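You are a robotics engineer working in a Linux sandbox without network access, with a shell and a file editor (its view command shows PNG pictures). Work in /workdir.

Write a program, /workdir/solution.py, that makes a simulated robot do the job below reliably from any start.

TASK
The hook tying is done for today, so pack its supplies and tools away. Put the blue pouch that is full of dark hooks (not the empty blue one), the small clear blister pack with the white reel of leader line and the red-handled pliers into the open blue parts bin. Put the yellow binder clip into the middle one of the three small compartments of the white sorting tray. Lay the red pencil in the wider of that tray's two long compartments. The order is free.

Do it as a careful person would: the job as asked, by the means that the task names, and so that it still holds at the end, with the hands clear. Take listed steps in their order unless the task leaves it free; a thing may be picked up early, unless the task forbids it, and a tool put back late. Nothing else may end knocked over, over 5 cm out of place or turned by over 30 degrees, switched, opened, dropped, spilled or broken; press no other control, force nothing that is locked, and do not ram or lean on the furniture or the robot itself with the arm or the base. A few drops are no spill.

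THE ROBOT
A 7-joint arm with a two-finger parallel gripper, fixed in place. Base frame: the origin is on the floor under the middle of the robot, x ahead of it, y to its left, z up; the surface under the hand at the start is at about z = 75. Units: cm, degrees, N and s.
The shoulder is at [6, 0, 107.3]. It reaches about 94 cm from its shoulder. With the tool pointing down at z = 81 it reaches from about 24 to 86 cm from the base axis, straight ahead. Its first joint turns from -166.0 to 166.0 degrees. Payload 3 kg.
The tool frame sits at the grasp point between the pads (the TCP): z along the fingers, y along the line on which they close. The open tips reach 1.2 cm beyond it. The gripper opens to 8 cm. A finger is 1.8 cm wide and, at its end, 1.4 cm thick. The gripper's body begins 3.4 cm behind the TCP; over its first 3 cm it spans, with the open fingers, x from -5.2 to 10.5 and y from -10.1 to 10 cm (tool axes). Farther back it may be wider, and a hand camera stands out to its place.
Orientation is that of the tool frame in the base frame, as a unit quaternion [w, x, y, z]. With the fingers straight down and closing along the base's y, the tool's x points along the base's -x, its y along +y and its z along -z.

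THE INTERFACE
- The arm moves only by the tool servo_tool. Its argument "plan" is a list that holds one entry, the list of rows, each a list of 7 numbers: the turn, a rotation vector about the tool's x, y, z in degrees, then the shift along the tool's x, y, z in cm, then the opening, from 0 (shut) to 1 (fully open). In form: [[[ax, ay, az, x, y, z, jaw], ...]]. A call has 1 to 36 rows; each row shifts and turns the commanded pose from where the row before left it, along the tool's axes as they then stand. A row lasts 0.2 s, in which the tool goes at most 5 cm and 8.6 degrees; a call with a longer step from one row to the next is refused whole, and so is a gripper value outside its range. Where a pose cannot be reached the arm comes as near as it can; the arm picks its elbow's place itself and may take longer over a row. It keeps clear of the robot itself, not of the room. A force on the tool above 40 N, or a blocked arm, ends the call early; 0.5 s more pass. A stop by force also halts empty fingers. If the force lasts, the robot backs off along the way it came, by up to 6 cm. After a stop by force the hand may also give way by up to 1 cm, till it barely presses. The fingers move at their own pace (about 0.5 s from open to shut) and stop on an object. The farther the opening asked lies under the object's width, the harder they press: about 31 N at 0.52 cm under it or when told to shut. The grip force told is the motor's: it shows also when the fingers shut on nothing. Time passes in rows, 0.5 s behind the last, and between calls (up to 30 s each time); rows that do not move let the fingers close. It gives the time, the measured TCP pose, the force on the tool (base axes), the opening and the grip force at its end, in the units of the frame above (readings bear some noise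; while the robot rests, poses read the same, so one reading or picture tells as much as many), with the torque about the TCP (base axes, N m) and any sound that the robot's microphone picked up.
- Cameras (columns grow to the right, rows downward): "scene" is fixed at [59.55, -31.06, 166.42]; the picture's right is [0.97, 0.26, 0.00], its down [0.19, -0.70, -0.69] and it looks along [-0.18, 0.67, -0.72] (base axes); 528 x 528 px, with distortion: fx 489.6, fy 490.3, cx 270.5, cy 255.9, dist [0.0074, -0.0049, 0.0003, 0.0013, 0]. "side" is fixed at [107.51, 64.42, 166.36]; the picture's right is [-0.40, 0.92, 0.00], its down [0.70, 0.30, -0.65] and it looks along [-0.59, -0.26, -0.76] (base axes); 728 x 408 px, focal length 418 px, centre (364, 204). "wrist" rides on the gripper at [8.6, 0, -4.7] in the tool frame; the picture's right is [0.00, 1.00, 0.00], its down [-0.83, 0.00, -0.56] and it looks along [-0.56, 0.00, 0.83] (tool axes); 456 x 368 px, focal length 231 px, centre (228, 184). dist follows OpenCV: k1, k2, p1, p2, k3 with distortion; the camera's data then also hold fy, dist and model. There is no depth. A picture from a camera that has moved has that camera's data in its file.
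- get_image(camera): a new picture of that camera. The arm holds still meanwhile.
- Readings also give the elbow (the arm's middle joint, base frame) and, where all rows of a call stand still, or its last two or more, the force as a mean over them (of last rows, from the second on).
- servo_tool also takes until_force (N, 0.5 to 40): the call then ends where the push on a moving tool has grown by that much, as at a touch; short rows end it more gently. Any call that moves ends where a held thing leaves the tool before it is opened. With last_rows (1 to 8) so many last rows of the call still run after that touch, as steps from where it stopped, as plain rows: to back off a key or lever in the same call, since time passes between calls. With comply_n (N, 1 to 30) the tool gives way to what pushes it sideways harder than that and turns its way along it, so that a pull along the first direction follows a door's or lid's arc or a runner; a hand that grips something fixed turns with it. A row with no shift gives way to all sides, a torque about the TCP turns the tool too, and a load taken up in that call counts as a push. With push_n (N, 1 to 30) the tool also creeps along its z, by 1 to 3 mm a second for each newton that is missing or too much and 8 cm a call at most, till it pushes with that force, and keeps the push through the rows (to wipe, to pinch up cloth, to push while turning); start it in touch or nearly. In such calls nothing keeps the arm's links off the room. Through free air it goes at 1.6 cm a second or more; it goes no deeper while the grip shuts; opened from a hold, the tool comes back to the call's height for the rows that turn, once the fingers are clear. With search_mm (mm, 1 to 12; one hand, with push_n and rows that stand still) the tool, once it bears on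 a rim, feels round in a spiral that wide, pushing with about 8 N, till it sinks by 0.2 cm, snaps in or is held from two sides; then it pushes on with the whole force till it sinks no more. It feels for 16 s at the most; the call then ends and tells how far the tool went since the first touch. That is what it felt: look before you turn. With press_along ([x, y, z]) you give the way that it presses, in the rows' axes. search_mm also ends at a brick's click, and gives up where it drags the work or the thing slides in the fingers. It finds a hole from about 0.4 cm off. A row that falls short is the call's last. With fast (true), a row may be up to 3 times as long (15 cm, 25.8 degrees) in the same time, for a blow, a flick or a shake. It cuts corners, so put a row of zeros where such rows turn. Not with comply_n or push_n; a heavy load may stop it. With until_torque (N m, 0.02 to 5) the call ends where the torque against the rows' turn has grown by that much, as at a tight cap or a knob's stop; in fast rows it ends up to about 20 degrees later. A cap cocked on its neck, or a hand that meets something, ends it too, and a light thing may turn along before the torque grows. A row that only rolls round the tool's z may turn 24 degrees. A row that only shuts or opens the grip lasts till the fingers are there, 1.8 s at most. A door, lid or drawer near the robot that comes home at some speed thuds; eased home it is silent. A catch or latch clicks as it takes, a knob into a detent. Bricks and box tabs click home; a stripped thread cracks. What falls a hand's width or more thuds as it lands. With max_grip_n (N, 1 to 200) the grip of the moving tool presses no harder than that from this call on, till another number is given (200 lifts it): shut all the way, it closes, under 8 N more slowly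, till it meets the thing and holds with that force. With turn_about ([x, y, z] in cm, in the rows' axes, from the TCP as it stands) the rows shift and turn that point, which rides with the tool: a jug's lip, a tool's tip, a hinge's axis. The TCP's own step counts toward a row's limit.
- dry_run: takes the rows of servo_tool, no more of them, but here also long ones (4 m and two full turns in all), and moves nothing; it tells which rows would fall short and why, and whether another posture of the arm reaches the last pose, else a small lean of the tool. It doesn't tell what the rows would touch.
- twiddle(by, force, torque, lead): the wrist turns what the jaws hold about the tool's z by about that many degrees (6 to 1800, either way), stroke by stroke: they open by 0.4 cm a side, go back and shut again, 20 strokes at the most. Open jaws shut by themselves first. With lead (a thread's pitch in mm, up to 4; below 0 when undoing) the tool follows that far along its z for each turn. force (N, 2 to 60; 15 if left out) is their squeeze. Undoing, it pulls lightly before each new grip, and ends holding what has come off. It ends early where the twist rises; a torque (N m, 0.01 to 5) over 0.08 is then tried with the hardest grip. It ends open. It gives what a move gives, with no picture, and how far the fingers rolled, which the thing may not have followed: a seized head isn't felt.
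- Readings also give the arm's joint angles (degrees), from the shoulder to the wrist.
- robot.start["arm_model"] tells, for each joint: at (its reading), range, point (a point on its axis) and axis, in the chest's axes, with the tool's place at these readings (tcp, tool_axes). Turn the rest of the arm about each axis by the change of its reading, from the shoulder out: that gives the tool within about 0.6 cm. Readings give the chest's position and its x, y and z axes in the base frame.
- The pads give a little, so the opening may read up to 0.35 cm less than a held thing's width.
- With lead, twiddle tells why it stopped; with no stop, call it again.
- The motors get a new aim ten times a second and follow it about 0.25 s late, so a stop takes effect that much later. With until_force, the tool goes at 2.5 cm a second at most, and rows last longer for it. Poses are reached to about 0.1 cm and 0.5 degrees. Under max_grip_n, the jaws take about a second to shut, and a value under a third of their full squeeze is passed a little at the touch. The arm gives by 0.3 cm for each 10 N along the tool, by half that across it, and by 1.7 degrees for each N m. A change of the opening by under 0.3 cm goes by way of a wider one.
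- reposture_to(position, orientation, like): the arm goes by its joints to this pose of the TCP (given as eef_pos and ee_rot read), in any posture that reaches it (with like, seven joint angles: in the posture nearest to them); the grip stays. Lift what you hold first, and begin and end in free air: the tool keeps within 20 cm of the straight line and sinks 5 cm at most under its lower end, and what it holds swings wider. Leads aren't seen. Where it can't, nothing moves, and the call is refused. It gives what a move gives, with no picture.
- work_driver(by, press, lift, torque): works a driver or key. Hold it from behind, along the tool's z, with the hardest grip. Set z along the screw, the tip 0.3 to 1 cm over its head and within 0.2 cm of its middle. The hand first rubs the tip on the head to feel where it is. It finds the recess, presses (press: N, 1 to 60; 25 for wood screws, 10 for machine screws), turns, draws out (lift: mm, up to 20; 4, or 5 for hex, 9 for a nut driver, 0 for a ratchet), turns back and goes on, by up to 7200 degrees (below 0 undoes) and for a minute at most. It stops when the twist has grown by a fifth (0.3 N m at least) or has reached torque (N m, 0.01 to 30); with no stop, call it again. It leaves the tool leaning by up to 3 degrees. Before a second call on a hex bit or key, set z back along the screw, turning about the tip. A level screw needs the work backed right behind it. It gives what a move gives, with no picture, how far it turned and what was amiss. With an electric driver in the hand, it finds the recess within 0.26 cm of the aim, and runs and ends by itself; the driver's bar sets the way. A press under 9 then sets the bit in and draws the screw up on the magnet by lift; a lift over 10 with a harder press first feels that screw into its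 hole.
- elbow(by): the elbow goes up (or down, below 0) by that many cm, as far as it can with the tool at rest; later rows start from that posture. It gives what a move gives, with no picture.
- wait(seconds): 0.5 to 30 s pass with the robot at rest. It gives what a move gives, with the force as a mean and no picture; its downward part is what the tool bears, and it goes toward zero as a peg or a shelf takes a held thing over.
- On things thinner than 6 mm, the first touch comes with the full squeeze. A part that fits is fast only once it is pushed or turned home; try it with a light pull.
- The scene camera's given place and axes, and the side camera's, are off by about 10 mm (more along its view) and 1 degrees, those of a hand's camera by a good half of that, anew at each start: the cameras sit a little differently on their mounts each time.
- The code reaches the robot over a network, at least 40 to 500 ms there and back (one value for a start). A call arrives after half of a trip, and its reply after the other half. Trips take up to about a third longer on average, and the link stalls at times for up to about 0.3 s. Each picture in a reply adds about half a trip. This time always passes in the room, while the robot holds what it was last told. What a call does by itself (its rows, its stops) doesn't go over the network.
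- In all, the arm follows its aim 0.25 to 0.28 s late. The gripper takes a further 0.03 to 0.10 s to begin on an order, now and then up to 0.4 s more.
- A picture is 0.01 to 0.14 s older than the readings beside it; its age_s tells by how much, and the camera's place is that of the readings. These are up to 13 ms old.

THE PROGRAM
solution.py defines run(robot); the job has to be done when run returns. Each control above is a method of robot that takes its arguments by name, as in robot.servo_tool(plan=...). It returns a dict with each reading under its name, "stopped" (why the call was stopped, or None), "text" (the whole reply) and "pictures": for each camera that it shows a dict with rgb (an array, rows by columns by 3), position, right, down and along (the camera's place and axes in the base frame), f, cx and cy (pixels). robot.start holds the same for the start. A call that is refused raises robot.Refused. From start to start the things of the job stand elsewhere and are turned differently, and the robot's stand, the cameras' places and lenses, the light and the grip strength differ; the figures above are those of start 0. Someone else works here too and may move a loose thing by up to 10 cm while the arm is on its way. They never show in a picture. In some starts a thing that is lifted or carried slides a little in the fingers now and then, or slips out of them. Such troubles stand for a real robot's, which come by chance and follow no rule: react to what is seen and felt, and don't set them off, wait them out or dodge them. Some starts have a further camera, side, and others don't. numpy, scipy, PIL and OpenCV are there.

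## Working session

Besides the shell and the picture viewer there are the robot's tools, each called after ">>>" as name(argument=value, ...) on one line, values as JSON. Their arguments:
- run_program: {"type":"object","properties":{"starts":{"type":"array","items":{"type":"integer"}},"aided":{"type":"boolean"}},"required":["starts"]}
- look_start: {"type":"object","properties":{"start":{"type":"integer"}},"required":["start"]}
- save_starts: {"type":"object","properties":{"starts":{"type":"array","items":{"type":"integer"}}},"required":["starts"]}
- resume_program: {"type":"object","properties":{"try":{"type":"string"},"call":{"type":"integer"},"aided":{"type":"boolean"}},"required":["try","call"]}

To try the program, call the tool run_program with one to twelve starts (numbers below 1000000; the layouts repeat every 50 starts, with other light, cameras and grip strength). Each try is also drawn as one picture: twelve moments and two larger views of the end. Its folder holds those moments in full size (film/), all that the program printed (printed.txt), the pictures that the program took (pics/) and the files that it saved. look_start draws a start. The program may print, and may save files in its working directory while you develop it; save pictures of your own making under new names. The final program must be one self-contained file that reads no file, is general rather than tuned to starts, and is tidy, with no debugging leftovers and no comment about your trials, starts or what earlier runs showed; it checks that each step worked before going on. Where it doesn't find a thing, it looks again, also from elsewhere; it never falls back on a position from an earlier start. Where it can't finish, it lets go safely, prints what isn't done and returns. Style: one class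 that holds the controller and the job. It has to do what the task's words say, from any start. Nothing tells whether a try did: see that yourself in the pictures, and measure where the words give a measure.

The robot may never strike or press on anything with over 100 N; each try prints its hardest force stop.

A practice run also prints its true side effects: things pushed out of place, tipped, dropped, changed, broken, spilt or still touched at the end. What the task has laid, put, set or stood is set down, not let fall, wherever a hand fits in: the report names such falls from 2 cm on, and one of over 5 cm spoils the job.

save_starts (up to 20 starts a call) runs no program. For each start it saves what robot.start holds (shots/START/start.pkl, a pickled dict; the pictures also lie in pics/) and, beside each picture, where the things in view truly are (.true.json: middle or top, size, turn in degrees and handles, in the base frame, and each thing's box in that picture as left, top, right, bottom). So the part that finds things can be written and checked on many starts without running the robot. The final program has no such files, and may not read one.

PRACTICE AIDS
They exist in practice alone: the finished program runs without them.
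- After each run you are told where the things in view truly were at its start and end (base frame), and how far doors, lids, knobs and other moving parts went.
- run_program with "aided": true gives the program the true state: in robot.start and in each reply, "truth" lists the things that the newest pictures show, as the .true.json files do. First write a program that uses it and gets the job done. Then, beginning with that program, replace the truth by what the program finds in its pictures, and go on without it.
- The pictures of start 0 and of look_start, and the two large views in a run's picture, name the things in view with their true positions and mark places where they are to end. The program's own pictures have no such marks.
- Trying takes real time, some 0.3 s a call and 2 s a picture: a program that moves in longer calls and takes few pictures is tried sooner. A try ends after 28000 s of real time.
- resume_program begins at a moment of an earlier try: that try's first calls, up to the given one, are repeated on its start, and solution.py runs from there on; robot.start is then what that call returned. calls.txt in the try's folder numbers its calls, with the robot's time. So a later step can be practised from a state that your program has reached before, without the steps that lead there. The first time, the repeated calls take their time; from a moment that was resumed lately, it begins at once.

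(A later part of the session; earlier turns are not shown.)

```bash
cd /workdir && sed -n 1,420p dev/main.py
```

```text
"""Packs the hook-tying things away: pliers, line pack and hook pouch into the blue bin,
the binder clip and the pencil into their compartments of the sorting tray.

Lengths are in cm and angles in degrees, in the robot's base frame. The pose of a thing is
(x, y, z of what it rests on, yaw). Things are found by matching simple shape models to
the pictures; grips and places are chosen by trying the hand's shape against what stands around.
"""
import functools
import itertools
from types import SimpleNamespace

import cv2
import numpy as np
from scipy import fft
from scipy.optimize import least_squares, minimize
from scipy.spatial.transform import Rotation

TABLE = 75.0
SHOULDER = np.array([6.0, 0.0, 107.3])
DOWN = np.diag([-1.0, 1.0, -1.0])
CAMERA_AT = np.array([8.6, 0.0, -4.7])
CAMERA_TILT = 34.0
FULL_GAP = 8.0
TIP = 1.23
HOVER = 9.0
ATTEMPTS = 8
REACH = 71.0
WRIST_UNDERSIDE = np.array([(x, y, -6.0) for x in np.linspace(-5, 5, 8) for y in np.linspace(-5, 5, 8)])
RED, YELLOW, BLUE, FILM, LIGHT, PALE, SOLID, GREY, THIN, HOOKS, UNSEEN = range(11)

# What the hand must keep clear of, as blocks (x0, x1, y0, y1, height) in each thing's own frame.
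BLOCKS = {
    'bin': [(-7.5, -6.8, -11.8, 11.8, 12.5), (6.8, 7.5, -11.8, 11.8, 12.5),
            (-7.5, 7.5, 10.0, 11.8, 12.5), (-7.5, 7.5, -11.8, -11.0, 6.9),
            (-7.5, 7.5, -11.8, 11.8, 0.4)],
    'tray': [(-13.0, 13.0, -8.5, -7.4, 3.5), (-13.0, 13.0, 7.4, 8.5, 3.5),
             (-13.0, -11.8, -8.5, 8.5, 3.5), (11.8, 13.0, -8.5, 8.5, 3.5),
             (-13.0, 13.0, -0.25, 0.2, 3.2), (-13.0, 13.0, 3.95, 4.4, 3.2),
             (-4.1, -3.65, -8.5, 0.0, 3.2), (3.65, 4.1, -8.5, 0.0, 3.2),
             (-13.0, 13.0, -8.5, 8.5, 0.4)],
    'pliers': [(-8.6, 1.6, -2.7, 2.7, 1.6), (1.6, 8.6, -1.3, 1.3, 1.4)],
    'pack': [(-3.1, 3.1, -4.4, 4.4, 1.9)],
    'pouch': [(-6.0, 6.0, -6.0, 6.0, 2.2)],
    'empty pouch': [(-6.0, 6.0, -6.0, 6.0, 0.2)],
    'clip': [(-1.1, 3.4, -1.25, 1.25, 2.0)],
    'pencil': [(-8.6, 8.6, -0.4, 0.4, 0.8)],
}

# Where each thing goes: the container, and the compartment as (x0, x1, y0, y1) in its frame.
RIMS = {'bin': (7.5, 11.8), 'tray': (13.0, 8.5)}
BIN_INSIDE = (-6.8, 6.8, -11.0, 11.0)
GOALS = {
    'pliers': ('bin', BIN_INSIDE),
    'pack': ('bin', BIN_INSIDE),
    'pouch': ('bin', BIN_INSIDE),
    'clip': ('tray', (-3.65, 3.65, -7.4, -0.25)),
    'pencil': ('tray', (-11.8, 11.8, 0.2, 3.95)),
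}

# For each thing: the finger gaps that mean it is held, and how far to open to let it go.
HOLDS = {'pliers': ((3.8, 6.4), 1.2), 'pack': ((5.0, 6.6), 1.0), 'pouch': ((0.12, 5.0), 4.0),
         'clip': ((1.0, 3.3), 0.6), 'pencil': ((0.4, 1.2), 1.2)}
# How far over the table the fingertips shut.
CLEARANCE = {'pliers': 0.25, 'pack': 0.2, 'pouch': 0.0, 'clip': 0.2, 'pencil': 0.06}
# Forces (N): what counts as a touch, how the fingertips press on a thing, and two grips.
TOUCH, PRESS, GENTLE, FIRM = 3.0, 4.0, 5.0, 200.0
# Where the shut fingertips go to shift each thing: on top of it, or beside it on either side.
TOP_SPOTS = {'pliers': [(4.0, 0)],
             'pack': list(itertools.product((-2, 0, 2), (-2, 0, 2))),
             'pouch': list(itertools.product((-3, 0, 3), (-3, 0, 3)))}
SIDE_SPOTS = {'pliers': [(-5.5, 4.4), (-2.5, 4.3), (0.5, 4.0), (3.8, 3.0), (6.5, 2.7)],
              'clip': [(-0.6, 2.9), (0.6, 2.9), (2.6, 2.5), (-2.8, 0.0), (-2.8, 1.2)],
              'pencil': [(-5, 2.1), (-2, 2.1), (0, 2.1), (2, 2.1), (5, 2.1), (-10.3, 0), (10.3, 0)]}
# Each thing's radius of gyration under a push.
GYRATION = {'pliers': 5.2, 'pack': 3.4, 'pouch': 5.2, 'clip': 1.9, 'pencil': 14.0}
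# The match above which a close view surely shows the thing, and what else could pass for it.
SURE = {'bin': 0.7, 'tray': 0.8, 'pliers': 0.62, 'pack': 0.68, 'pouch': 0.55, 'clip': 0.55, 'pencil': 0.5}
LOOKALIKES = {'pencil': ('pliers', 'bin'), 'pouch': ('empty pouch',), 'empty pouch': ('pouch', 'bin')}
# How things may lie: the pliers with each handle swung out about the pivot, the pack turned over.
VARIANTS = {'pliers': (0, 4, 8, 12, 16, 20), 'pack': (0, 180)}
PIVOT = 4.6
HANDLE_LINE = ((-8.6, -5.0, -1.5, 1.6), (2.05, 2.02, 1.75, 1.3))
HANDLE_RADIUS = 0.77
# What shows a thing in the bin: a colour class, in a patch of at least this width and area.
SIGNS = {'pliers': (RED, 0.6, 6), 'pack': (PALE, 3.0, 7), 'pouch': (HOOKS, 1.8, 6)}


def spin(axis, angle):
    """Rotation matrix about the x (0), y (1) or z (2) axis."""
    c, s = np.cos(np.radians(angle)), np.sin(np.radians(angle))
    i, j = (axis + 1) % 3, (axis + 2) % 3
    m = np.eye(3)
    m[i, i], m[i, j], m[j, i], m[j, j] = c, -s, s, c
    return m


def to_base(points, pose):
    return np.asarray(points, float) @ spin(2, pose[3]).T + pose[:3]


def to_local(points, pose):
    return (np.asarray(points, float) - pose[:3]) @ spin(2, pose[3])


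def lattice(x0, x1, y0, y1, z0, z1, step):
    """Points that fill a box, its faces included."""
    axes = [np.linspace(a, b, int(np.ceil(abs(b - a) / step)) + 1)
            for a, b in ((x0, x1), (y0, y1), (z0, z1))]
    return np.stack(np.meshgrid(*axes), -1).reshape(-1, 3)


def ramp(value, low, high):
    return np.clip((value - low) / (high - low), 0.0, 1.0)


def bearing(point):
    return np.degrees(np.arctan2(point[1] - SHOULDER[1], point[0] - SHOULDER[0]))


def span_to(point):
    return np.hypot(point[0] - SHOULDER[0], point[1] - SHOULDER[1])


def polar(radius, angle, z):
    return np.array([*(SHOULDER + spin(2, angle)[:, 0] * radius)[:2], z])


def height_of(name):
    return BLOCKS[name][0][4]


def first(items):
    return items[0]


def wrap(angle):
    return (angle + 180.0) % 360.0 - 180.0


class Packer:
    """The arm's controller and the job. A step that doesn't work raises RuntimeError."""

    def __init__(self, robot):
        self.robot = robot
        self.read(robot.start)
        self.aim = (self.pos, self.rot)
        self.jaw = FULL_GAP
        self.load = np.empty((0, 3))
        self.covered = None
        self.mount = np.zeros(6)
        self.variant = dict.fromkeys(BLOCKS, 0)
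        self.crumpled = False
        self.surveyed = False
        self.body = self.body_points()
        self.where = {}
        self.tall = []
        self.overview = []
        self.close_view = None
        self.taken_from = None
        self.tried = {name: [] for name in GOALS}
        self.pushes_made = dict.fromkeys(GOALS, 0)
        self.packed = set()
        self.troubles = (RuntimeError, robot.Refused)

    # ------------------------------------------------------------------ the arm

    def read(self, reply):
        w, x, y, z = reply['ee_rot']
        self.pos = np.array(reply['eef_pos'], float)
        self.rot = Rotation.from_quat([x, y, z, w]).as_matrix()
        self.gap = reply['finger_gap']
        self.joints = reply['joint angles']

    @staticmethod
    def hand(yaw, pitch=0.0, roll=0.0):
        """Tool axes with the fingers down; the camera is on the side away from yaw, and pitch raises it."""
        return spin(2, yaw) @ DOWN @ spin(1, pitch) @ spin(0, roll)

    @staticmethod
    def state_of(pos, rot):
        """A tool pose as (x, y, z, lean about x, lean about y, yaw), the yaw within the wrist's range."""
        axis = np.cross((0, 0, -1.0), rot[:, 2])
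        lean = axis * np.arccos(np.clip(-rot[2, 2], -1, 1)) / max(np.linalg.norm(axis), 1e-9)
        level = Rotation.from_rotvec(-lean).as_matrix() @ rot @ DOWN
        middle = bearing(pos) + 45
        yaw = middle + wrap(np.degrees(np.arctan2(level[1, 0], level[0, 0])) - middle)
        return np.array([*pos, *np.degrees(lean[:2]), yaw])

    def pose_of(self, state):
        lean = Rotation.from_rotvec((*state[3:5], 0), degrees=True).as_matrix()
        return state[:3], lean @ self.hand(state[5])

    @staticmethod
    def posture(pos, rot):
        """How the arm stands, elbow up, for a tool pose: the wrist's centre, its distance from the
        shoulder, the upper arm's lean and the angles of the last two joints."""
        down = rot[:, 2]
        flange = pos - 20.7 * down
        forearm = flange - SHOULDER
        for _ in range(3):
            back = (forearm @ down) * down - forearm
            back /= max(np.linalg.norm(back), 1e-6)
            wrist = flange + 8.8 * back
            out = wrist - SHOULDER
            span, level = np.linalg.norm(out), np.hypot(out[0], out[1])
            slope = np.arctan2(out[2], level)
            upper = slope + np.arccos(np.clip((span ** 2 - 477.8) / (65.32 * span), -1, 1))
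            lower = slope - np.arccos(np.clip((span ** 2 + 477.8) / (78.6 * span), -1, 1)) - 0.21
            forearm = np.array([*(out[:2] * np.cos(lower) / level), np.sin(lower)])
        bend = np.degrees(np.arccos(np.clip(forearm @ down, -1, 1))) * np.sign(back @ (SHOULDER - flange))
        return SimpleNamespace(wrist=wrist, span=span, lean=75.4 - np.degrees(upper), bend=bend,
                               roll=-np.degrees(np.arctan2(back @ rot[:, 1], back @ rot[:, 0])))

    def spare_reach(self, pos, rot):
        return REACH - self.posture(pos, rot).span

    def reachable(self, pos, rot, above=0.0):
        """Whether the arm can take a pose, and also stand by some height above it."""
        arm = self.posture(pos, rot)
        turn = bearing(pos) - self.state_of(pos, rot)[5]
        return (26 < arm.span <= REACH and arm.bend > 12 and -195 < turn < 105
                and -195 < turn + wrap(arm.roll - turn) < 105
                and (not above or self.reachable(pos + (0, 0, above), rot)))

    def follow(self, states, speed=22.0, **options):
        """Moves through some states, easing in and out. With until_force, tells if it met something."""
        states = np.vstack([self.state_of(*self.aim), *states])
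        steps = np.diff(states, axis=0)
        effort = np.maximum(np.linalg.norm(steps[:, :3], axis=1) / (0.2 * speed),
                            np.linalg.norm(steps[:, 3:], axis=1) / 7.0) + 1e-6
        count = int(np.ceil(effort.sum())) + 2
        pace = np.minimum(3, np.minimum(np.arange(count) + 1, count - np.arange(count)))
        marks = np.cumsum(pace) / pace.sum() * effort.sum()
        path = np.array([np.interp(marks, np.r_[0, np.cumsum(effort)], column) for column in states.T]).T
        for row in range(0, count, 36):
            poses = [self.aim] + [self.pose_of(state) for state in path[row:row + 36]]
            rows = [[*Rotation.from_matrix(r0.T @ r1).as_rotvec(degrees=True).tolist(),
                     *(r0.T @ (p1 - p0)).tolist(), float(self.jaw / FULL_GAP)]
                    for (p0, r0), (p1, r1) in zip(poses, poses[1:])]
            reply = self.robot.servo_tool(plan=[rows], **options)
            self.read(reply)
            self.aim = poses[-1]
            touched = 'as much as was asked' in (reply['stopped'] or '')
            if touched:
                self.aim = (np.array([*self.aim[0][:2], self.pos[2]]), self.aim[1])
            turn_error = Rotation.from_matrix(self.rot.T @ self.aim[1]).magnitude()
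            error = max(np.linalg.norm(self.pos - self.aim[0]), 20 * turn_error)
            if error > 0.45:
                self.aim = (self.pos, self.rot)
            if touched:
                return True
            if reply['stopped'] or error > 1.5:
                raise RuntimeError(reply['stopped'] or 'the arm fell short')
        return False

    def move(self, pos, rot=None, **options):
        return self.follow([self.state_of(pos, self.aim[1] if rot is None else rot)], **options)

    def rise(self, height, speed=8.0, **options):
        return self.move(self.aim[0] + (0, 0, height), speed=speed, **options)

    def set_jaw(self, opening, rows=3, **options):
        """Opens or shuts the fingers; if they catch on the table, it lifts them a little and goes on."""
        self.jaw = min(opening, FULL_GAP)
        plan = [[[0, 0, 0, 0, 0, 0, float(self.jaw / FULL_GAP)]] * rows]
        for _ in range(3):
            reply = self.robot.servo_tool(plan=plan, **options)
            self.read(reply)
            if not reply['stopped']:
                break
            self.aim = (self.pos, self.rot)
            self.rise(0.08)

    def press(self):
        """Lets the fingertips bear lightly on what lies under them."""
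        pos, rot = self.aim
        self.set_jaw(self.jaw, 6, push_n=PRESS, press_along=(-rot[2]).tolist())
        self.aim = (np.array([*pos[:2], self.pos[2] - 0.02 * PRESS]), rot)

    # ------------------------------------------------------------------ keeping clear

    @staticmethod
    def finger_points(opening):
        """Points on each of the two fingers, in the tool's frame."""
        sections = ((TIP, 1.34), (-0.6, 1.34), (-1.0, 1.62), (-1.4, 1.9), (-1.8, 2.17),
                    (-2.2, 2.44), (-3.4, 2.44))
        finger = np.vstack([lattice(-0.9, 0.9, opening / 2, opening / 2 + thick, z, z, 0.95)
                            for z, thick in sections])
        return finger, finger * (1, -1, 1)

    @staticmethod
    def body_points():
        """Points on the underside of the gripper's body, camera and flange, in the tool's frame."""
        plates = [(-1.8, 1.8, -10.2, 10.2, -3.4), (-2.4, 2.4, -10.2, 10.2, -8.0),
                  (-5.3, -2.9, -1.7, 1.7, -4.3), (-5.3, -2.9, -1.7, 1.7, -8.0),
                  (7.4, 10.8, -1.5, 1.5, -5.0), (3.1, 10.8, -1.5, 1.5, -7.0),
                  (-4.3, 4.3, -8.8, 4.3, -10.6), (-4.5, 4.5, -4.5, 4.5, -17.0)]
        return np.vstack([lattice(x0, x1, y0, y1, z, z, 1.3) for x0, x1, y0, y1, z in plates])

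    def obstacles(self, skip=None):
        """All known blocks, as rows of (x, y, z, yaw, x0, x1, y0, y1, height)."""
        rows = [(*pose, *block) for name, pose in self.where.items()
                if name != skip and name not in self.packed for block in BLOCKS[name]]
        return np.array(rows + [(*pose, *block) for pose, block in self.tall]).reshape(-1, 9)

    @staticmethod
    def ground(points, blocks, margin):
        """The height of what stands under some points, or within a margin beside them."""
        c, s = np.cos(np.radians(blocks[:, 3])), np.sin(np.radians(blocks[:, 3]))
        dx, dy = points[:, :1] - blocks[:, 0], points[:, 1:2] - blocks[:, 1]
        x, y = c * dx + s * dy, c * dy - s * dx
        over = ((x > blocks[:, 4] - margin) & (x < blocks[:, 5] + margin)
                & (y > blocks[:, 6] - margin) & (y < blocks[:, 7] + margin))
        return np.where(over, blocks[:, 2] + blocks[:, 8], TABLE).max(1, initial=TABLE)

    def lowest(self, pos, rot, points, blocks, margin):
        """How low the TCP can come down at a place before the wrist or some points of the tool land."""
        wrist = self.posture(pos, rot).wrist + WRIST_UNDERSIDE
        points = np.vstack([points @ rot.T + pos, wrist])
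        return pos[2] + (self.ground(points, blocks, margin) - points[:, 2]).max()

    def travel(self, pos, rot, skip=None):
        """Goes to a pose, rising on the way as far as the hand and its load need."""
        start, goal = self.state_of(*self.aim), self.state_of(pos, rot)
        count = int(max(np.linalg.norm((goal - start)[:2]) / 2, np.abs(goal - start)[3:].max() / 8)) + 2
        path = np.linspace(start, goal, count)
        points = np.vstack([self.body, *self.finger_points(max(self.jaw, self.gap)), self.load])
        blocks = self.obstacles(skip)
        for state in path:
            at, axes = self.pose_of(state)
            while self.spare_reach(at, axes) < 0:
                at[:2] -= spin(2, bearing(at))[:2, 0] * 0.5
            over_table = TABLE + 4.5 - (points @ axes[2]).min()
            state[2] = max(state[2], over_table, self.lowest(at, axes, points, blocks, 2.5) + 2.0)
        height = np.minimum(np.maximum.accumulate(path[:, 2]), np.maximum.accumulate(path[::-1, 2])[::-1])
        padded = np.pad(height, 1, 'edge')
        path[:, 2] = np.maximum(padded[:-2], np.maximum(height, padded[2:]))
        self.follow([*path, goal], speed=15.0 if len(self.load) else 22.0)
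        if abs(self.joints[2]) > 25:
            self.read(self.robot.elbow(by=20))

    def look_at(self, point, distance, tilt=CAMERA_TILT, yaw=None):
        """Takes a picture of a point; with the full tilt the camera looks straight down."""
        now = self.state_of(*self.aim)[5] if yaw is None else yaw
        options = []
        for heading, pitch in itertools.product(now + np.arange(-180, 180, 10), {tilt, 22, 10, 0}):
            rot = self.hand(heading, pitch)
            pos = point[:3] - rot @ (spin(1, -CAMERA_TILT)[:, 2] * distance + CAMERA_AT)
            if self.reachable(pos, rot) and pos[2] > TABLE + 14:
                arm = self.posture(pos, rot)
                cramp = max(0, 15 - arm.lean) + max(0, 35 - arm.bend) / 2
                turn = abs(self.state_of(pos, rot)[5] - now)
                options.append((turn / 12 + abs(pitch - tilt) + cramp, pos, rot))
        if not options:
            nearer = polar(np.clip(span_to(point) - 4, 35, 90), bearing(point), point[2])
            return self.look_at(nearer, distance + 1, tilt, yaw)
        self.travel(*min(options, key=first)[1:])
        return self.snap()

    def other_side(self, point, angle):
        """The hand's yaw for a second look at a point: turned toward the middle of the wrist's range."""
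        yaw = self.state_of(*self.aim)[5]
        return yaw + (angle if yaw < bearing(point) + 45 else -angle)

    # ------------------------------------------------------------------ pictures

    def view_of(self, picture, on_wrist):
        """A picture as maps of colour classes, with its camera and the hand masked out."""
        rgb = picture['rgb'].astype(np.float32)
        top, low = rgb.max(2), rgb.min(2)
        neutral = (low > 90) & (top < 245) & (top < 1.4 * low)
        if neutral.sum() > 300:
            cast = np.median(rgb[neutral] / rgb[neutral].mean(1, keepdims=True), 0)
            rgb /= cast
        r, g, b = cv2.split(rgb)
        cloth, white = np.percentile(rgb.max(2), [12, 98])
        level = (rgb.max(2) - cloth) / max(white - cloth, 120.0)
        maps = np.zeros((*r.shape, UNSEEN + 1), np.float32)
        maps[..., RED] = ramp((r - np.maximum(g, b)) / (r + 25), 0.15, 0.35)
        maps[..., YELLOW] = ramp((np.minimum(r, g) - b - 0.7 * np.abs(r - g)) / (g + 25), 0.09, 0.26)
        blueness = (b - (r + g) / 2) / (b + 40)
        maps[..., BLUE] = ramp(blueness, 0.25, 0.42)
        maps[..., SOLID] = ramp(level, 0.13, 0.36)
        maps[..., LIGHT] = maps[..., SOLID] * (1 - maps[..., [RED, YELLOW, BLUE]].max(2))
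        maps[..., PALE] = maps[..., LIGHT] * (1 - ramp(blueness, 0.17, 0.25))
        maps[..., GREY] = (rgb.mean(2) - cloth) / max(white - cloth, 120.0)
        reddish = cv2.dilate(maps[..., RED], np.ones((7, 7), np.uint8))
        dark = 1 - np.max([ramp(level, 0.2, 0.45), maps[..., BLUE], reddish], 0)
        around = cv2.medianBlur(picture['rgb'][..., 1].copy(), 9)
        maps[..., THIN] = ramp(np.abs(picture['rgb'][..., 1] - around.astype(np.float32)), 5, 25)
        maps[..., HOOKS] = (ramp(cv2.blur(maps[..., THIN], (11, 11)), 0.15, 0.35)
                            * ramp(cv2.blur(dark, (11, 11)), 0.1, 0.35))
        blank = np.eye(UNSEEN + 1)[UNSEEN]
        maps[[0, -1]] = maps[:, [0, -1]] = blank
        view = SimpleNamespace(
            maps=maps, on_wrist=on_wrist, eye=np.array(picture['position'], float),
            axes=np.array([picture[k] for k in ('right', 'down', 'along')], float),
            focal=np.array([picture['f'], picture.get('fy', picture['f'])]),
            centre=np.array([picture['cx'], picture['cy']]), dist=picture.get('dist'))
        maps[..., FILM] = maps[..., BLUE]
        if 'bin' in self.where:
            box = to_base(lattice(-7.5, 7.5, -11.8, 11.8, 0, 12.5, 1.5), self.where['bin'])
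            maps[..., FILM] *= 1 - self.silhouette(view, [box])
        if on_wrist:
            parts = [*self.finger_points(self.gap), self.load]
            hidden = self.silhouette(view, [part @ self.rot.T + self.pos for part in parts])
            hidden[-12:] = 1
            if self.covered is not None:
                hidden[self.covered] = 1
            pad = 15 if self.mount.any() else 45
            maps[cv2.dilate(hidden, np.ones((pad, pad), np.uint8)) > 0] = blank
        return view

    def silhouette(self, view, bodies):
        """A mask of the pixels that some convex bodies, given as points, cover in a view."""
        mask = np.zeros(view.maps.shape[:2], np.uint8)
        for points in bodies:
            points = points[(points - view.eye) @ view.axes[2] > 1.0]
            if len(points):
                cv2.fillConvexPoly(mask, cv2.convexHull(self.project(view, points).astype(np.int32)), 1)
```

```bash
cd /workdir && sed -n 420,820p dev/main.py
```

```text
                cv2.fillConvexPoly(mask, cv2.convexHull(self.project(view, points).astype(np.int32)), 1)
        return mask

    def snap(self, camera='wrist'):
        picture = self.robot.get_image(camera=camera)['pictures'][camera]
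        return self.view_of(picture, camera == 'wrist')

    def camera_of(self, view, mount=None):
        """Place and axes of a view's camera, corrected for how it sits on the wrist."""
        if not view.on_wrist:
            return view.eye, view.axes
        mount = self.mount if mount is None else mount
        return (view.eye + mount[:3] @ view.axes,
                Rotation.from_rotvec(mount[3:], degrees=True).as_matrix() @ view.axes)

    def project(self, view, points):
        eye, axes = self.camera_of(view)
        q = (points - eye) @ axes.T
        xy = q[..., :2] / np.maximum(q[..., 2:], 1e-3)
        if view.dist is not None:
            rr = np.minimum((xy ** 2).sum(-1, keepdims=True), 1.0)
            xy = xy * (1 + rr * (view.dist[0] + rr * (view.dist[1] + rr * view.dist[4])))
        return np.clip(xy * view.focal + view.centre, -5000, 5000)

    def sample(self, view, points):
        """The view's colour classes at points in space."""
        pixels = np.clip(self.project(view, points), 0, np.array(view.maps.shape[1::-1]) - 1.001)
        whole = pixels.astype(int)
        col, row = whole[..., 0], whole[..., 1]
        part = (pixels - whole).astype(np.float32)
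        a, b = part[..., :1], part[..., 1:]
        return ((view.maps[row, col] * (1 - a) + view.maps[row, col + 1] * a) * (1 - b)
                + (view.maps[row + 1, col] * (1 - a) + view.maps[row + 1, col + 1] * a) * b)

    # ------------------------------------------------------------------ finding things

    @staticmethod
    @functools.lru_cache(maxsize=None)
    def appearance(name, variant):
        """How a thing looks: groups of (colour class, weight, points in its frame)."""
        step = 0.5 if name in ('bin', 'tray') else 0.3 if 'pouch' in name else 0.15
        grid = lattice(-16.5, 16.5, -16.5, 16.5, 0, 0, step)
        x, y = grid[:, 0], grid[:, 1]

        def box(x0, x1, y0, y1):
            return np.maximum(np.maximum(x0 - x, x - x1), np.maximum(y0 - y, y - y1))

        def band(colour, weight, distance, near, far, z):
            return colour, weight, grid[(distance > near) & (distance <= far)] + (0, 0, z)

        def patch(colour, weight, distance, z, inner=9.0, outer=0.9):
            return [band(colour, weight, distance, -inner, 0, z),
                    band(colour, -weight, distance, 0, outer, z)]

        if name == 'bin':
            rim = box(-7.5, 7.5, -11.8, 11.8)
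            return [band(BLUE, 1.0, rim, -9, 0, 12.5), band(BLUE, -1.0, rim, 0, 2.5, 12.5)]
        if name == 'tray':
            return patch(LIGHT, 1.0, box(-13, 13, -8.5, 8.5), 3.4, outer=2.0)
        if name == 'pliers':
            along, out, _ = (np.c_[x - PIVOT, np.abs(y), 0 * x] @ spin(2, -variant) + (PIVOT, 0, 0)).T
            across = np.abs(out - np.interp(along, *HANDLE_LINE))
            handles = np.maximum(across - HANDLE_RADIUS, np.abs(along + 3.5) - 5.1)
            head = box(3.2, 8.3, -0.75, 0.75)
            return [*patch(RED, 0.8, handles, 0.9), band(LIGHT, 0.2, head, -9, 0, 1.0),
                    band(RED, -0.5, head, -9, 0, 1.0)]
        if name == 'pack':
            card, reel, z = box(-3.1, 3.1, -4.4, 4.4), np.hypot(x, y), 1.9 if variant else 0.3
            return [band(LIGHT, 0.8, card, -1.0, 0, z), band(SOLID, -1.0, card, 0, 1.0, z),
                    band(LIGHT, 0.2, reel, -1, 1.8, 1.7)]
        if name == 'pouch':
            lump = np.hypot(x, y)
            return [band(FILM, 0.8, lump, 2.8, 5.2, 1.0), band(FILM, -0.8, lump, 8.0, 9.5, 1.0),
                    band(HOOKS, 0.45, lump, -1, 2.8, 1.6), band(BLUE, -0.55, lump, -1, 2.2, 1.6)]
        if name == 'empty pouch':
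            middle = np.hypot(x, y)
            return [band(FILM, 1.35, middle, -1, 4.6, 1.0), band(FILM, -1.2, middle, 5.5, 8.5, 1.0),
                    band(HOOKS, 0.35, middle, -1, 3.5, 1.4)]
        if name == 'clip':
            wires, beside = box(1.7, 3.4, -0.8, 0.8), box(-3.4, 3.4, -3.4, 3.4)
            beside[(box(-1.7, 1.7, -1.9, 1.9) < 0) | (box(0, 4, -1.2, 1.2) < 0)] = 9
            return [*patch(YELLOW, 0.9, box(-1.13, 1.13, -1.3, 1.3), 0.9),
                    band(THIN, 0.3, wires, -9, 0, 1.0), band(THIN, -0.3, beside, -9, 0, 1.0)]
        shaft = box(-6.7, 6.7, -0.35, 0.35)
        return [*patch(RED, 1.1, shaft, 0.4, outer=1.0), *patch(SOLID, 0.2, shaft, 0.4, outer=1.0)]

    def look_of(self, name):
        """How a thing looks now. Once handled, the pouch may show its back, like the empty one."""
        either_side = name == 'pouch' and self.crumpled and 'empty pouch' in self.where
        return self.appearance('empty pouch' if either_side else name, self.variant[name])

    def search(self, name, view, centre, radius, rest=TABLE):
        """The best few (score, pose) for a thing within a radius of a point, in one view."""
        groups = self.look_of(name)
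        step = 0.6 if name in ('bin', 'tray') else 0.4 if 'pouch' in name else 0.25
        half = int(max(np.hypot(*p[:, :2].T).max() for _, _, p in groups) / step) + 2
        size = fft.next_fast_len(2 * (int(radius / step) + half), real=True)
        u, v = np.meshgrid(*[(np.arange(size) - size // 2) * step] * 2)
        height = rest + groups[0][2][0, 2]
        maps = self.sample(view, np.dstack([u + centre[0], v + centre[1], np.full(u.shape, height)]))
        used = sorted({colour for colour, _, _ in groups} | {UNSEEN})
        spectra = fft.rfft2(maps[..., used].transpose(2, 0, 1))
        best, yaws = np.full(u.shape, -9.0), np.zeros(u.shape)
        period = 360 if name in ('pliers', 'clip') else 1 if 'pouch' in name else 180
        for yaw in range(0, period, {'pencil': 4, 'clip': 15}.get(name, 7)):
            kernels = np.zeros((len(used), size, size), np.float32)
            for colour, weight, points in groups:
                col, row = -np.rint((points @ spin(2, yaw).T)[:, :2] / step).astype(int).T
                np.add.at(kernels[used.index(colour)], (row, col), weight / len(points))
                np.add.at(kernels[-1], (row, col), 0.6 * min(weight, 0) / len(points))
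            score = fft.irfft2((spectra * fft.rfft2(kernels)).sum(0), u.shape)
            yaws[score > best] = yaw
            best = np.maximum(best, score)
        best[np.hypot(u, v) > radius] = -9
        found = []
        for _ in range(3):
            at = np.unravel_index(best.argmax(), best.shape)
            found.append((best[at], np.array([u[at] + centre[0], v[at] + centre[1], rest, yaws[at]])))
            best[np.hypot(u - u[at], v - v[at]) < 0.6 * half * step + 2] = -9
        return found

    def in_sight(self, view, points):
        """Which points a view shows: those in the picture that neither the hand nor the bin hides."""
        maps = self.sample(view, points)
        return (maps[:, UNSEEN] < 0.01) & (maps[:, BLUE] - maps[:, FILM] < 0.5)

    def refine(self, name, views, pose, if_hidden=0.0):
        """Fits a thing's look closely to some views, and its height if two show it; gives (score, pose)."""
        terms = []
        for view in views:
            groups = [(c, w, p[self.in_sight(view, to_base(p, pose))], len(p))
                      for c, w, p in self.look_of(name)]
            if all(len(p) > 0.4 * whole for _, _, p, whole in groups):
                terms.append((view, np.vstack([p for _, _, p, _ in groups]),
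                              np.concatenate([np.full(len(p), c) for c, _, p, _ in groups]),
                              np.concatenate([np.full(len(p), w / len(p)) for _, w, p, _ in groups])))
        if not terms:
            return if_hidden, pose
        stiffness = 0.02 if len(terms) > 1 else 0.5

        def misfit(trial):
            scores = [self.sample(view, to_base(points, trial))[np.arange(len(points)), colours] @ weights
                      for view, points, colours, weights in terms]
            return stiffness * abs(trial[2] - pose[2]) + 1e-4 * abs(trial[3] - pose[3]) - np.mean(scores)

        simplex = np.vstack([pose, pose + np.diag([0.4, 0.4, 0.4, 4.0])])
        fit = minimize(misfit, pose, method='Nelder-Mead',
                       options=dict(initial_simplex=simplex, xatol=0.03, fatol=1e-3, maxfev=250))
        return -fit.fun, fit.x

    @staticmethod
    def outline(name):
        """Points on a container's upper edges, and their outward normals."""
        a, b, z, corner = (7.55, 11.8, 12.5, 1.5) if name == 'bin' else (13.0, 8.5, 3.4, 2.5)
        front = 6.9 if name == 'bin' else z
        sides = [(lattice(corner - a, a - corner, b, b, z, z, 0.7), (0, 1, 0)),
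                 (lattice(corner - a, a - corner, -b, -b, front, front, 0.7), (0, -1, 0)),
                 (lattice(a, a, corner - b, b - corner, z, z, 0.7), (1, 0, 0)),
                 (lattice(-a, -a, corner - b, b - corner, z, z, 0.7), (-1, 0, 0))]
        return (np.vstack([p for p, _ in sides]),
                np.vstack([np.tile(n, (len(p), 1)) for p, n in sides]).astype(float))

    def edges(self, name, view, pose, reach):
        """Looks for a container's edge across each outline point: rays, and which are seen and found."""
        points, normals = self.outline(name)
        t = np.arange(-reach - 0.4, reach + 0.41, 0.04)
        lines = to_base(points[:, None] + normals[:, None] * t[:, None], pose)
        maps = self.sample(view, lines)
        profile = maps[..., BLUE if name == 'bin' else GREY]
        drop = -np.gradient(cv2.GaussianBlur(profile, (0, 0), 2, sigmaY=0.01), axis=1) / 0.04
        peak = (drop * (np.abs(t) <= reach)).argmax(1)
        strength = drop[np.arange(len(peak)), peak]
        weights = np.clip(drop - 0.4 * strength[:, None], 0, None) * (np.abs(t - t[peak, None]) < 0.4) + 1e-9
        spots = (lines * weights[..., None]).sum(1) / weights.sum(1)[:, None]
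        eye, axes = self.camera_of(view)
        to_eye = to_local(eye, pose) - points
        overhang = 0.2 if name == 'tray' else -0.05
        seen = (maps[..., UNSEEN].max(1) < 0.01) & ((to_eye * normals).sum(1) < overhang * to_eye[:, 2])
        return (spots - eye) @ axes.T, seen, seen & (strength > 0.35)

    def fit_container(self, name, views, pose, calibrate=False):
        """Fits the bin's or tray's edges to views, if asked with the wrist camera's mount; till that
        is known, the height may give a little. Gives (share of the edges in sight that fit, pose)."""
        points, normals = self.outline(name)
        pose = np.array([pose[0], pose[1], TABLE, pose[3]])
        stiffness = (0.01, 0.01, 10.0 if calibrate or self.mount.any() else 0.05, 0.01)
        for reach in (2.0, 1.2, 0.7, 0.4):
            sightings = [self.edges(name, view, pose, reach) for view in views]
            before = np.array([pose[0], pose[1], TABLE, pose[3]])

            def offsets(x):
                out = []
                for view, (rays, _, found) in zip(views, sightings):
                    eye, axes = self.camera_of(view, x[4:] if calibrate else self.mount)
                    rays = rays[found] @ axes
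                    spots = eye + rays * ((x[2] + points[found, 2] - eye[2]) / rays[:, 2])[:, None]
                    out.append(((to_local(spots, x[:4]) - points[found]) * normals[found]).sum(1))
                return np.concatenate([*out, stiffness * (x[:4] - before), 0.05 * x[4:]])

            guess = np.r_[pose, self.mount if calibrate else []]
            fit = least_squares(offsets, guess, loss='cauchy', f_scale=reach / 8)
            pose = fit.x[:4]
            if calibrate:
                self.mount = fit.x[4:]
        fitting = np.abs(fit.fun[:-len(guess)]) < 0.3
        facing = np.vstack([normals[found] for _, _, found in sightings])[fitting]
        if np.abs(facing).sum(0)[:2].min() < 5 or abs(pose[2] - TABLE) > 3:
            return 0.0, pose
        return fitting.sum() / sum(seen.sum() for _, seen, _ in sightings), pose

    def divider_contrast(self, view, pose):
        """How clearly the tray's two short dividers show where this pose puts them."""
        strip = lattice(-6.0, 6.0, -6.0, -1.5, 3.0, 3.0, 0.15)
        grey = self.sample(view, to_base(strip, pose))[:, GREY].reshape(-1, len(np.unique(strip[:, 0])))
        slope = np.abs(np.gradient(np.median(grey, 0)))
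        near = np.abs(np.abs(np.unique(strip[:, 0])) - 3.9) < 0.9
        return slope[near].mean() / 0.15

    def match(self, name, view, centre, radius, rest=TABLE):
        """The best (score, pose) of a thing near a point, in a close view; notes how it lies."""
        results = []
        for variant in VARIANTS.get(name, (0,)):
            self.variant[name] = variant
            results += [(*self.fit(name, view, pose), variant) if score > 0.2 else (0.0, pose, variant)
                        for score, pose in self.search(name, view, centre, radius, rest)[:2]
                        if not self.claimed(name, pose)]
            if any(score > 0.85 for score, _, _ in results):
                break
        score, pose, self.variant[name] = max(results, key=first, default=(0.0, centre, 0))
        return score, pose

    def fit_bin(self, views, pose):
        """Fits the bin both ways round. Once its front is known, that way counts for more."""
        fits = [self.fit_container('bin', views, pose + (0, 0, 0, turn)) for turn in (0, 180)]
        if self.surveyed:
            fits = [(score - 0.15 * (abs(wrap(at[3] - self.where['bin'][3])) > 90), at) for score, at in fits]
        return max(fits, key=first)

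    def fit(self, name, view, pose):
        """Improves a rough pose; a container is also tried the other way round."""
        if name == 'bin':
            return self.fit_bin([view], pose)
        if name == 'tray':
            score, pose = self.fit_container(name, [view], pose)
            sides = [(self.divider_contrast(view, p), p) for p in (pose, pose + (0, 0, 0, 180))]
            (other, _), (contrast, pose) = sorted(sides, key=first)
            return score * (contrast > max(0.12, 3 * other)), pose
        return self.refine(name, [view], pose)

    def find_tall_things(self, views, centre):
        """Blocks for light things near a point that stand as high as the hand's body.
        A column holds one if it is seen light, all the way up, from every side."""
        step = 0.5
        u, v = np.meshgrid(*[np.arange(-24, 24.1, step)] * 2)
        misses, votes, top_views = np.zeros(u.shape), np.zeros(u.shape), np.zeros(u.shape)
        for view, z in itertools.product(views, (3.0, 6.0, 9.0, 11.6)):
            maps = self.sample(view, np.dstack([u + centre[0], v + centre[1], np.full(u.shape, TABLE + z)]))
            seen = maps[..., UNSEEN] < 0.01
            light = cv2.morphologyEx(maps[..., LIGHT], cv2.MORPH_CLOSE, np.ones((3, 3), np.uint8))
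            misses += seen & (light < 0.3)
            votes += seen
            top_views += seen * (z > 10)
        filled = ((misses <= 0.04 * votes) & (top_views >= 3)).astype(np.uint8)
        blocks = []
        for contour in cv2.findContours(filled, cv2.RETR_EXTERNAL, cv2.CHAIN_APPROX_NONE)[0]:
            (col, row), (a, b), yaw = cv2.minAreaRect(contour)
            if cv2.contourArea(contour) * step ** 2 > 9:
                a, b = (a + 2) * step / 2, (b + 2) * step / 2
                pose = np.array([centre[0] - 24 + col * step, centre[1] - 24 + row * step, TABLE, yaw])
                blocks.append((pose, (-a, a, -b, b, 12.6)))
        return blocks

    def sweep(self):
        """Looks over the table from above and with the fixed cameras; gives (view, its middle, radius)."""
        scene = self.robot.start['pictures']['scene']
        along = np.array(scene['along'])
        middle = bearing(scene['position'] + along * (TABLE - scene['position'][2]) / along[2])
        angles = middle + np.array([-24, 4, 32, 60])
        if bearing(self.pos) > angles.mean():
            angles = angles[::-1]
        views = []
        for angle in angles:
            spot = polar(60, angle, TABLE)
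            views.append((self.look_at(spot, 48, 28, angle + 90), spot, 38))
        fixed = [camera for camera in self.robot.start['pictures'] if camera != 'wrist']
        return views + [(self.snap(camera), polar(58, middle + 12, TABLE), 62) for camera in fixed]

    def claimed(self, name, pose):
        """Whether a place lies on another thing that could be mistaken for this one."""
        for other in LOOKALIKES.get(name, ()):
            size = np.abs(BLOCKS[other]).max(0)[[1, 3]] + 0.5
            if other in self.where and (np.abs(to_local(pose[:3], self.where[other])[:2]) < size).all():
                return True
        return False

    def candidates(self, name, views):
        """Likely poses of a thing in wide views, the best first."""
        found = [(score - 0.1 * (not view.on_wrist), pose) for view, spot, radius in views
                 for score, pose in self.search(name, view, spot, radius) if score > 0.35]
        distinct = []
        for _, pose in sorted(found, key=first, reverse=True):
            if (28 < span_to(pose) < 105 and not self.claimed(name, pose)
                    and all(np.hypot(*(pose - p)[:2]) > 8 for p in distinct)):
                distinct.append(pose)
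        return distinct[:3]

    def inspect(self, name, guess):
        """Looks closely near a guess, if need be from other sides too; tells if the thing is there."""
        distance = {'bin': 36, 'tray': 29, 'pouch': 29}.get(name, 26)
        yaw = None
        for tilt in (CAMERA_TILT, 15, CAMERA_TILT, 15):
            view = self.look_at(np.array([*guess[:2], TABLE]), distance + 3 * (tilt < 20), tilt, yaw)
            score, pose = self.match(name, view, guess, 14)
            if score < 0.3 and yaw is not None:
                return False
            if score > SURE[name] and np.hypot(*(pose - guess)[:2]) < 5:
                self.close_view, self.where[name] = view, pose
                return True
            if score > 0.3 and np.hypot(*(pose - guess)[:2]) >= 5:
                guess = pose
            else:
                yaw = self.other_side(guess, 80)
        return False

    def find(self, name):
        """Finds a thing where it was last seen, else wherever the wide views show it; tells if it did."""
        def guesses():
            if name in self.where:
                yield self.where[name]
            yield from self.candidates(name, self.overview)
            self.overview = self.sweep()
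            yield from self.candidates(name, self.overview)

        tried = []
        for guess in guesses():
            if sum(np.hypot(*(guess - other)[:2]) < 4 for other in tried) < 2:
                tried.append(guess)
                if self.attempt(self.inspect, name, guess):
                    return True
        return False

    def require(self, name):
        if not self.find(name):
            raise RuntimeError(f'could not find the {name}')
        return self.where[name]

    def survey(self):
        """Finds the containers and the things, and calibrates the wrist camera on the tray."""
        self.overview = self.sweep()
        tray = self.require('tray')
        views = [self.close_view] + [view for view, _, _ in self.overview if view.on_wrist]
        views += [self.look_at(tray, 28, 12, bearing(tray) + turn) for turn in (170, -10)]
        self.where['tray'] = self.fit_container('tray', views, tray, calibrate=True)[1]
        for name in ('bin', *GOALS):
            for pose in self.candidates(name, self.overview)[:1]:
                self.where[name] = pose
        pouch = self.require('pouch')
        outward = spin(2, bearing(pouch))
        views = [self.close_view] + [view for view, _, _ in self.overview if view.on_wrist]
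        for offset, tilt, turn in (((4, 15, 0), 25, 180), ((4, -15, 0), 25, 180), ((2, 0, 4), -8, 80),
                                   ((4, 0, 0), 0, 0), ((2, 0, 4), -8, -80)):
            views.append(self.look_at(pouch[:3] + outward @ offset, 42, tilt, bearing(pouch) + turn))
        self.tall = self.find_tall_things(views, pouch)
        for pose in self.candidates('empty pouch', [(view, pouch, 30) for view in views])[:1]:
            self.where['empty pouch'] = pose
        home = self.require('bin')
        views = [self.close_view, self.look_at(home, 40, 8, self.other_side(home, 70))]
        score, home = self.fit_bin(views, home)
        if score < SURE['bin']:
            raise RuntimeError('the bin did not stay in place')
        self.where['bin'], self.surveyed = home, True
        return True

    # ------------------------------------------------------------------ choosing grips and places

    def splay(self, x):
        """How much farther out the pliers' handles lie at a place along them than when shut."""
        return max(0.0, PIVOT - x) * np.tan(np.radians(self.variant['pliers']))

    def sound(self, name, grip):
        """Whether the fingers of a twisted grip come down clear of a thing and can square it up.
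        Leaning ones may ride over the pencil, so they are kept for when pushing it has not helped."""
        twist = abs(grip.twist)
        if name == 'pliers':
            along, out, _ = spin(2, twist) @ (-0.9, grip.opening / 2, 0) + (grip.x, 0, 0)
            return out > np.interp(along, *HANDLE_LINE) + self.splay(along) + HANDLE_RADIUS + 0.25
        if name == 'pencil':
            level = not grip.roll and (twist <= 15 or abs(grip.pitch) <= 10)
            return level or not twist or self.pushes_made[name] >= 2
        return not twist or grip.heading % 180 == 90

    def grips(self, name):
        """Ways to take a thing, each with how much worse it is: the place along the thing, the hand's
        heading to it, the twist by which the closing fingers turn it, the hand's lean and its opening."""
        spots, headings, twists, openings = {0: 0}, {0: 0, 180: 0}, (0,), {FULL_GAP: 0}
        pitches, rolls = (0, 10, 20, -10), {0: 0}
        if name == 'pliers':
            spots, twists = {-1.5: 0, -0.3: 2, -2.8: 2, 0.6: 6}, (0, 15, -15, 30, -30)
        elif name == 'pack':
            headings, twists, rolls = {90: 0, 270: 0, 0: 8, 180: 8}, (0, 15, -15), {0: 0, 6: 5, -6: 5}
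        elif name == 'pouch':
```

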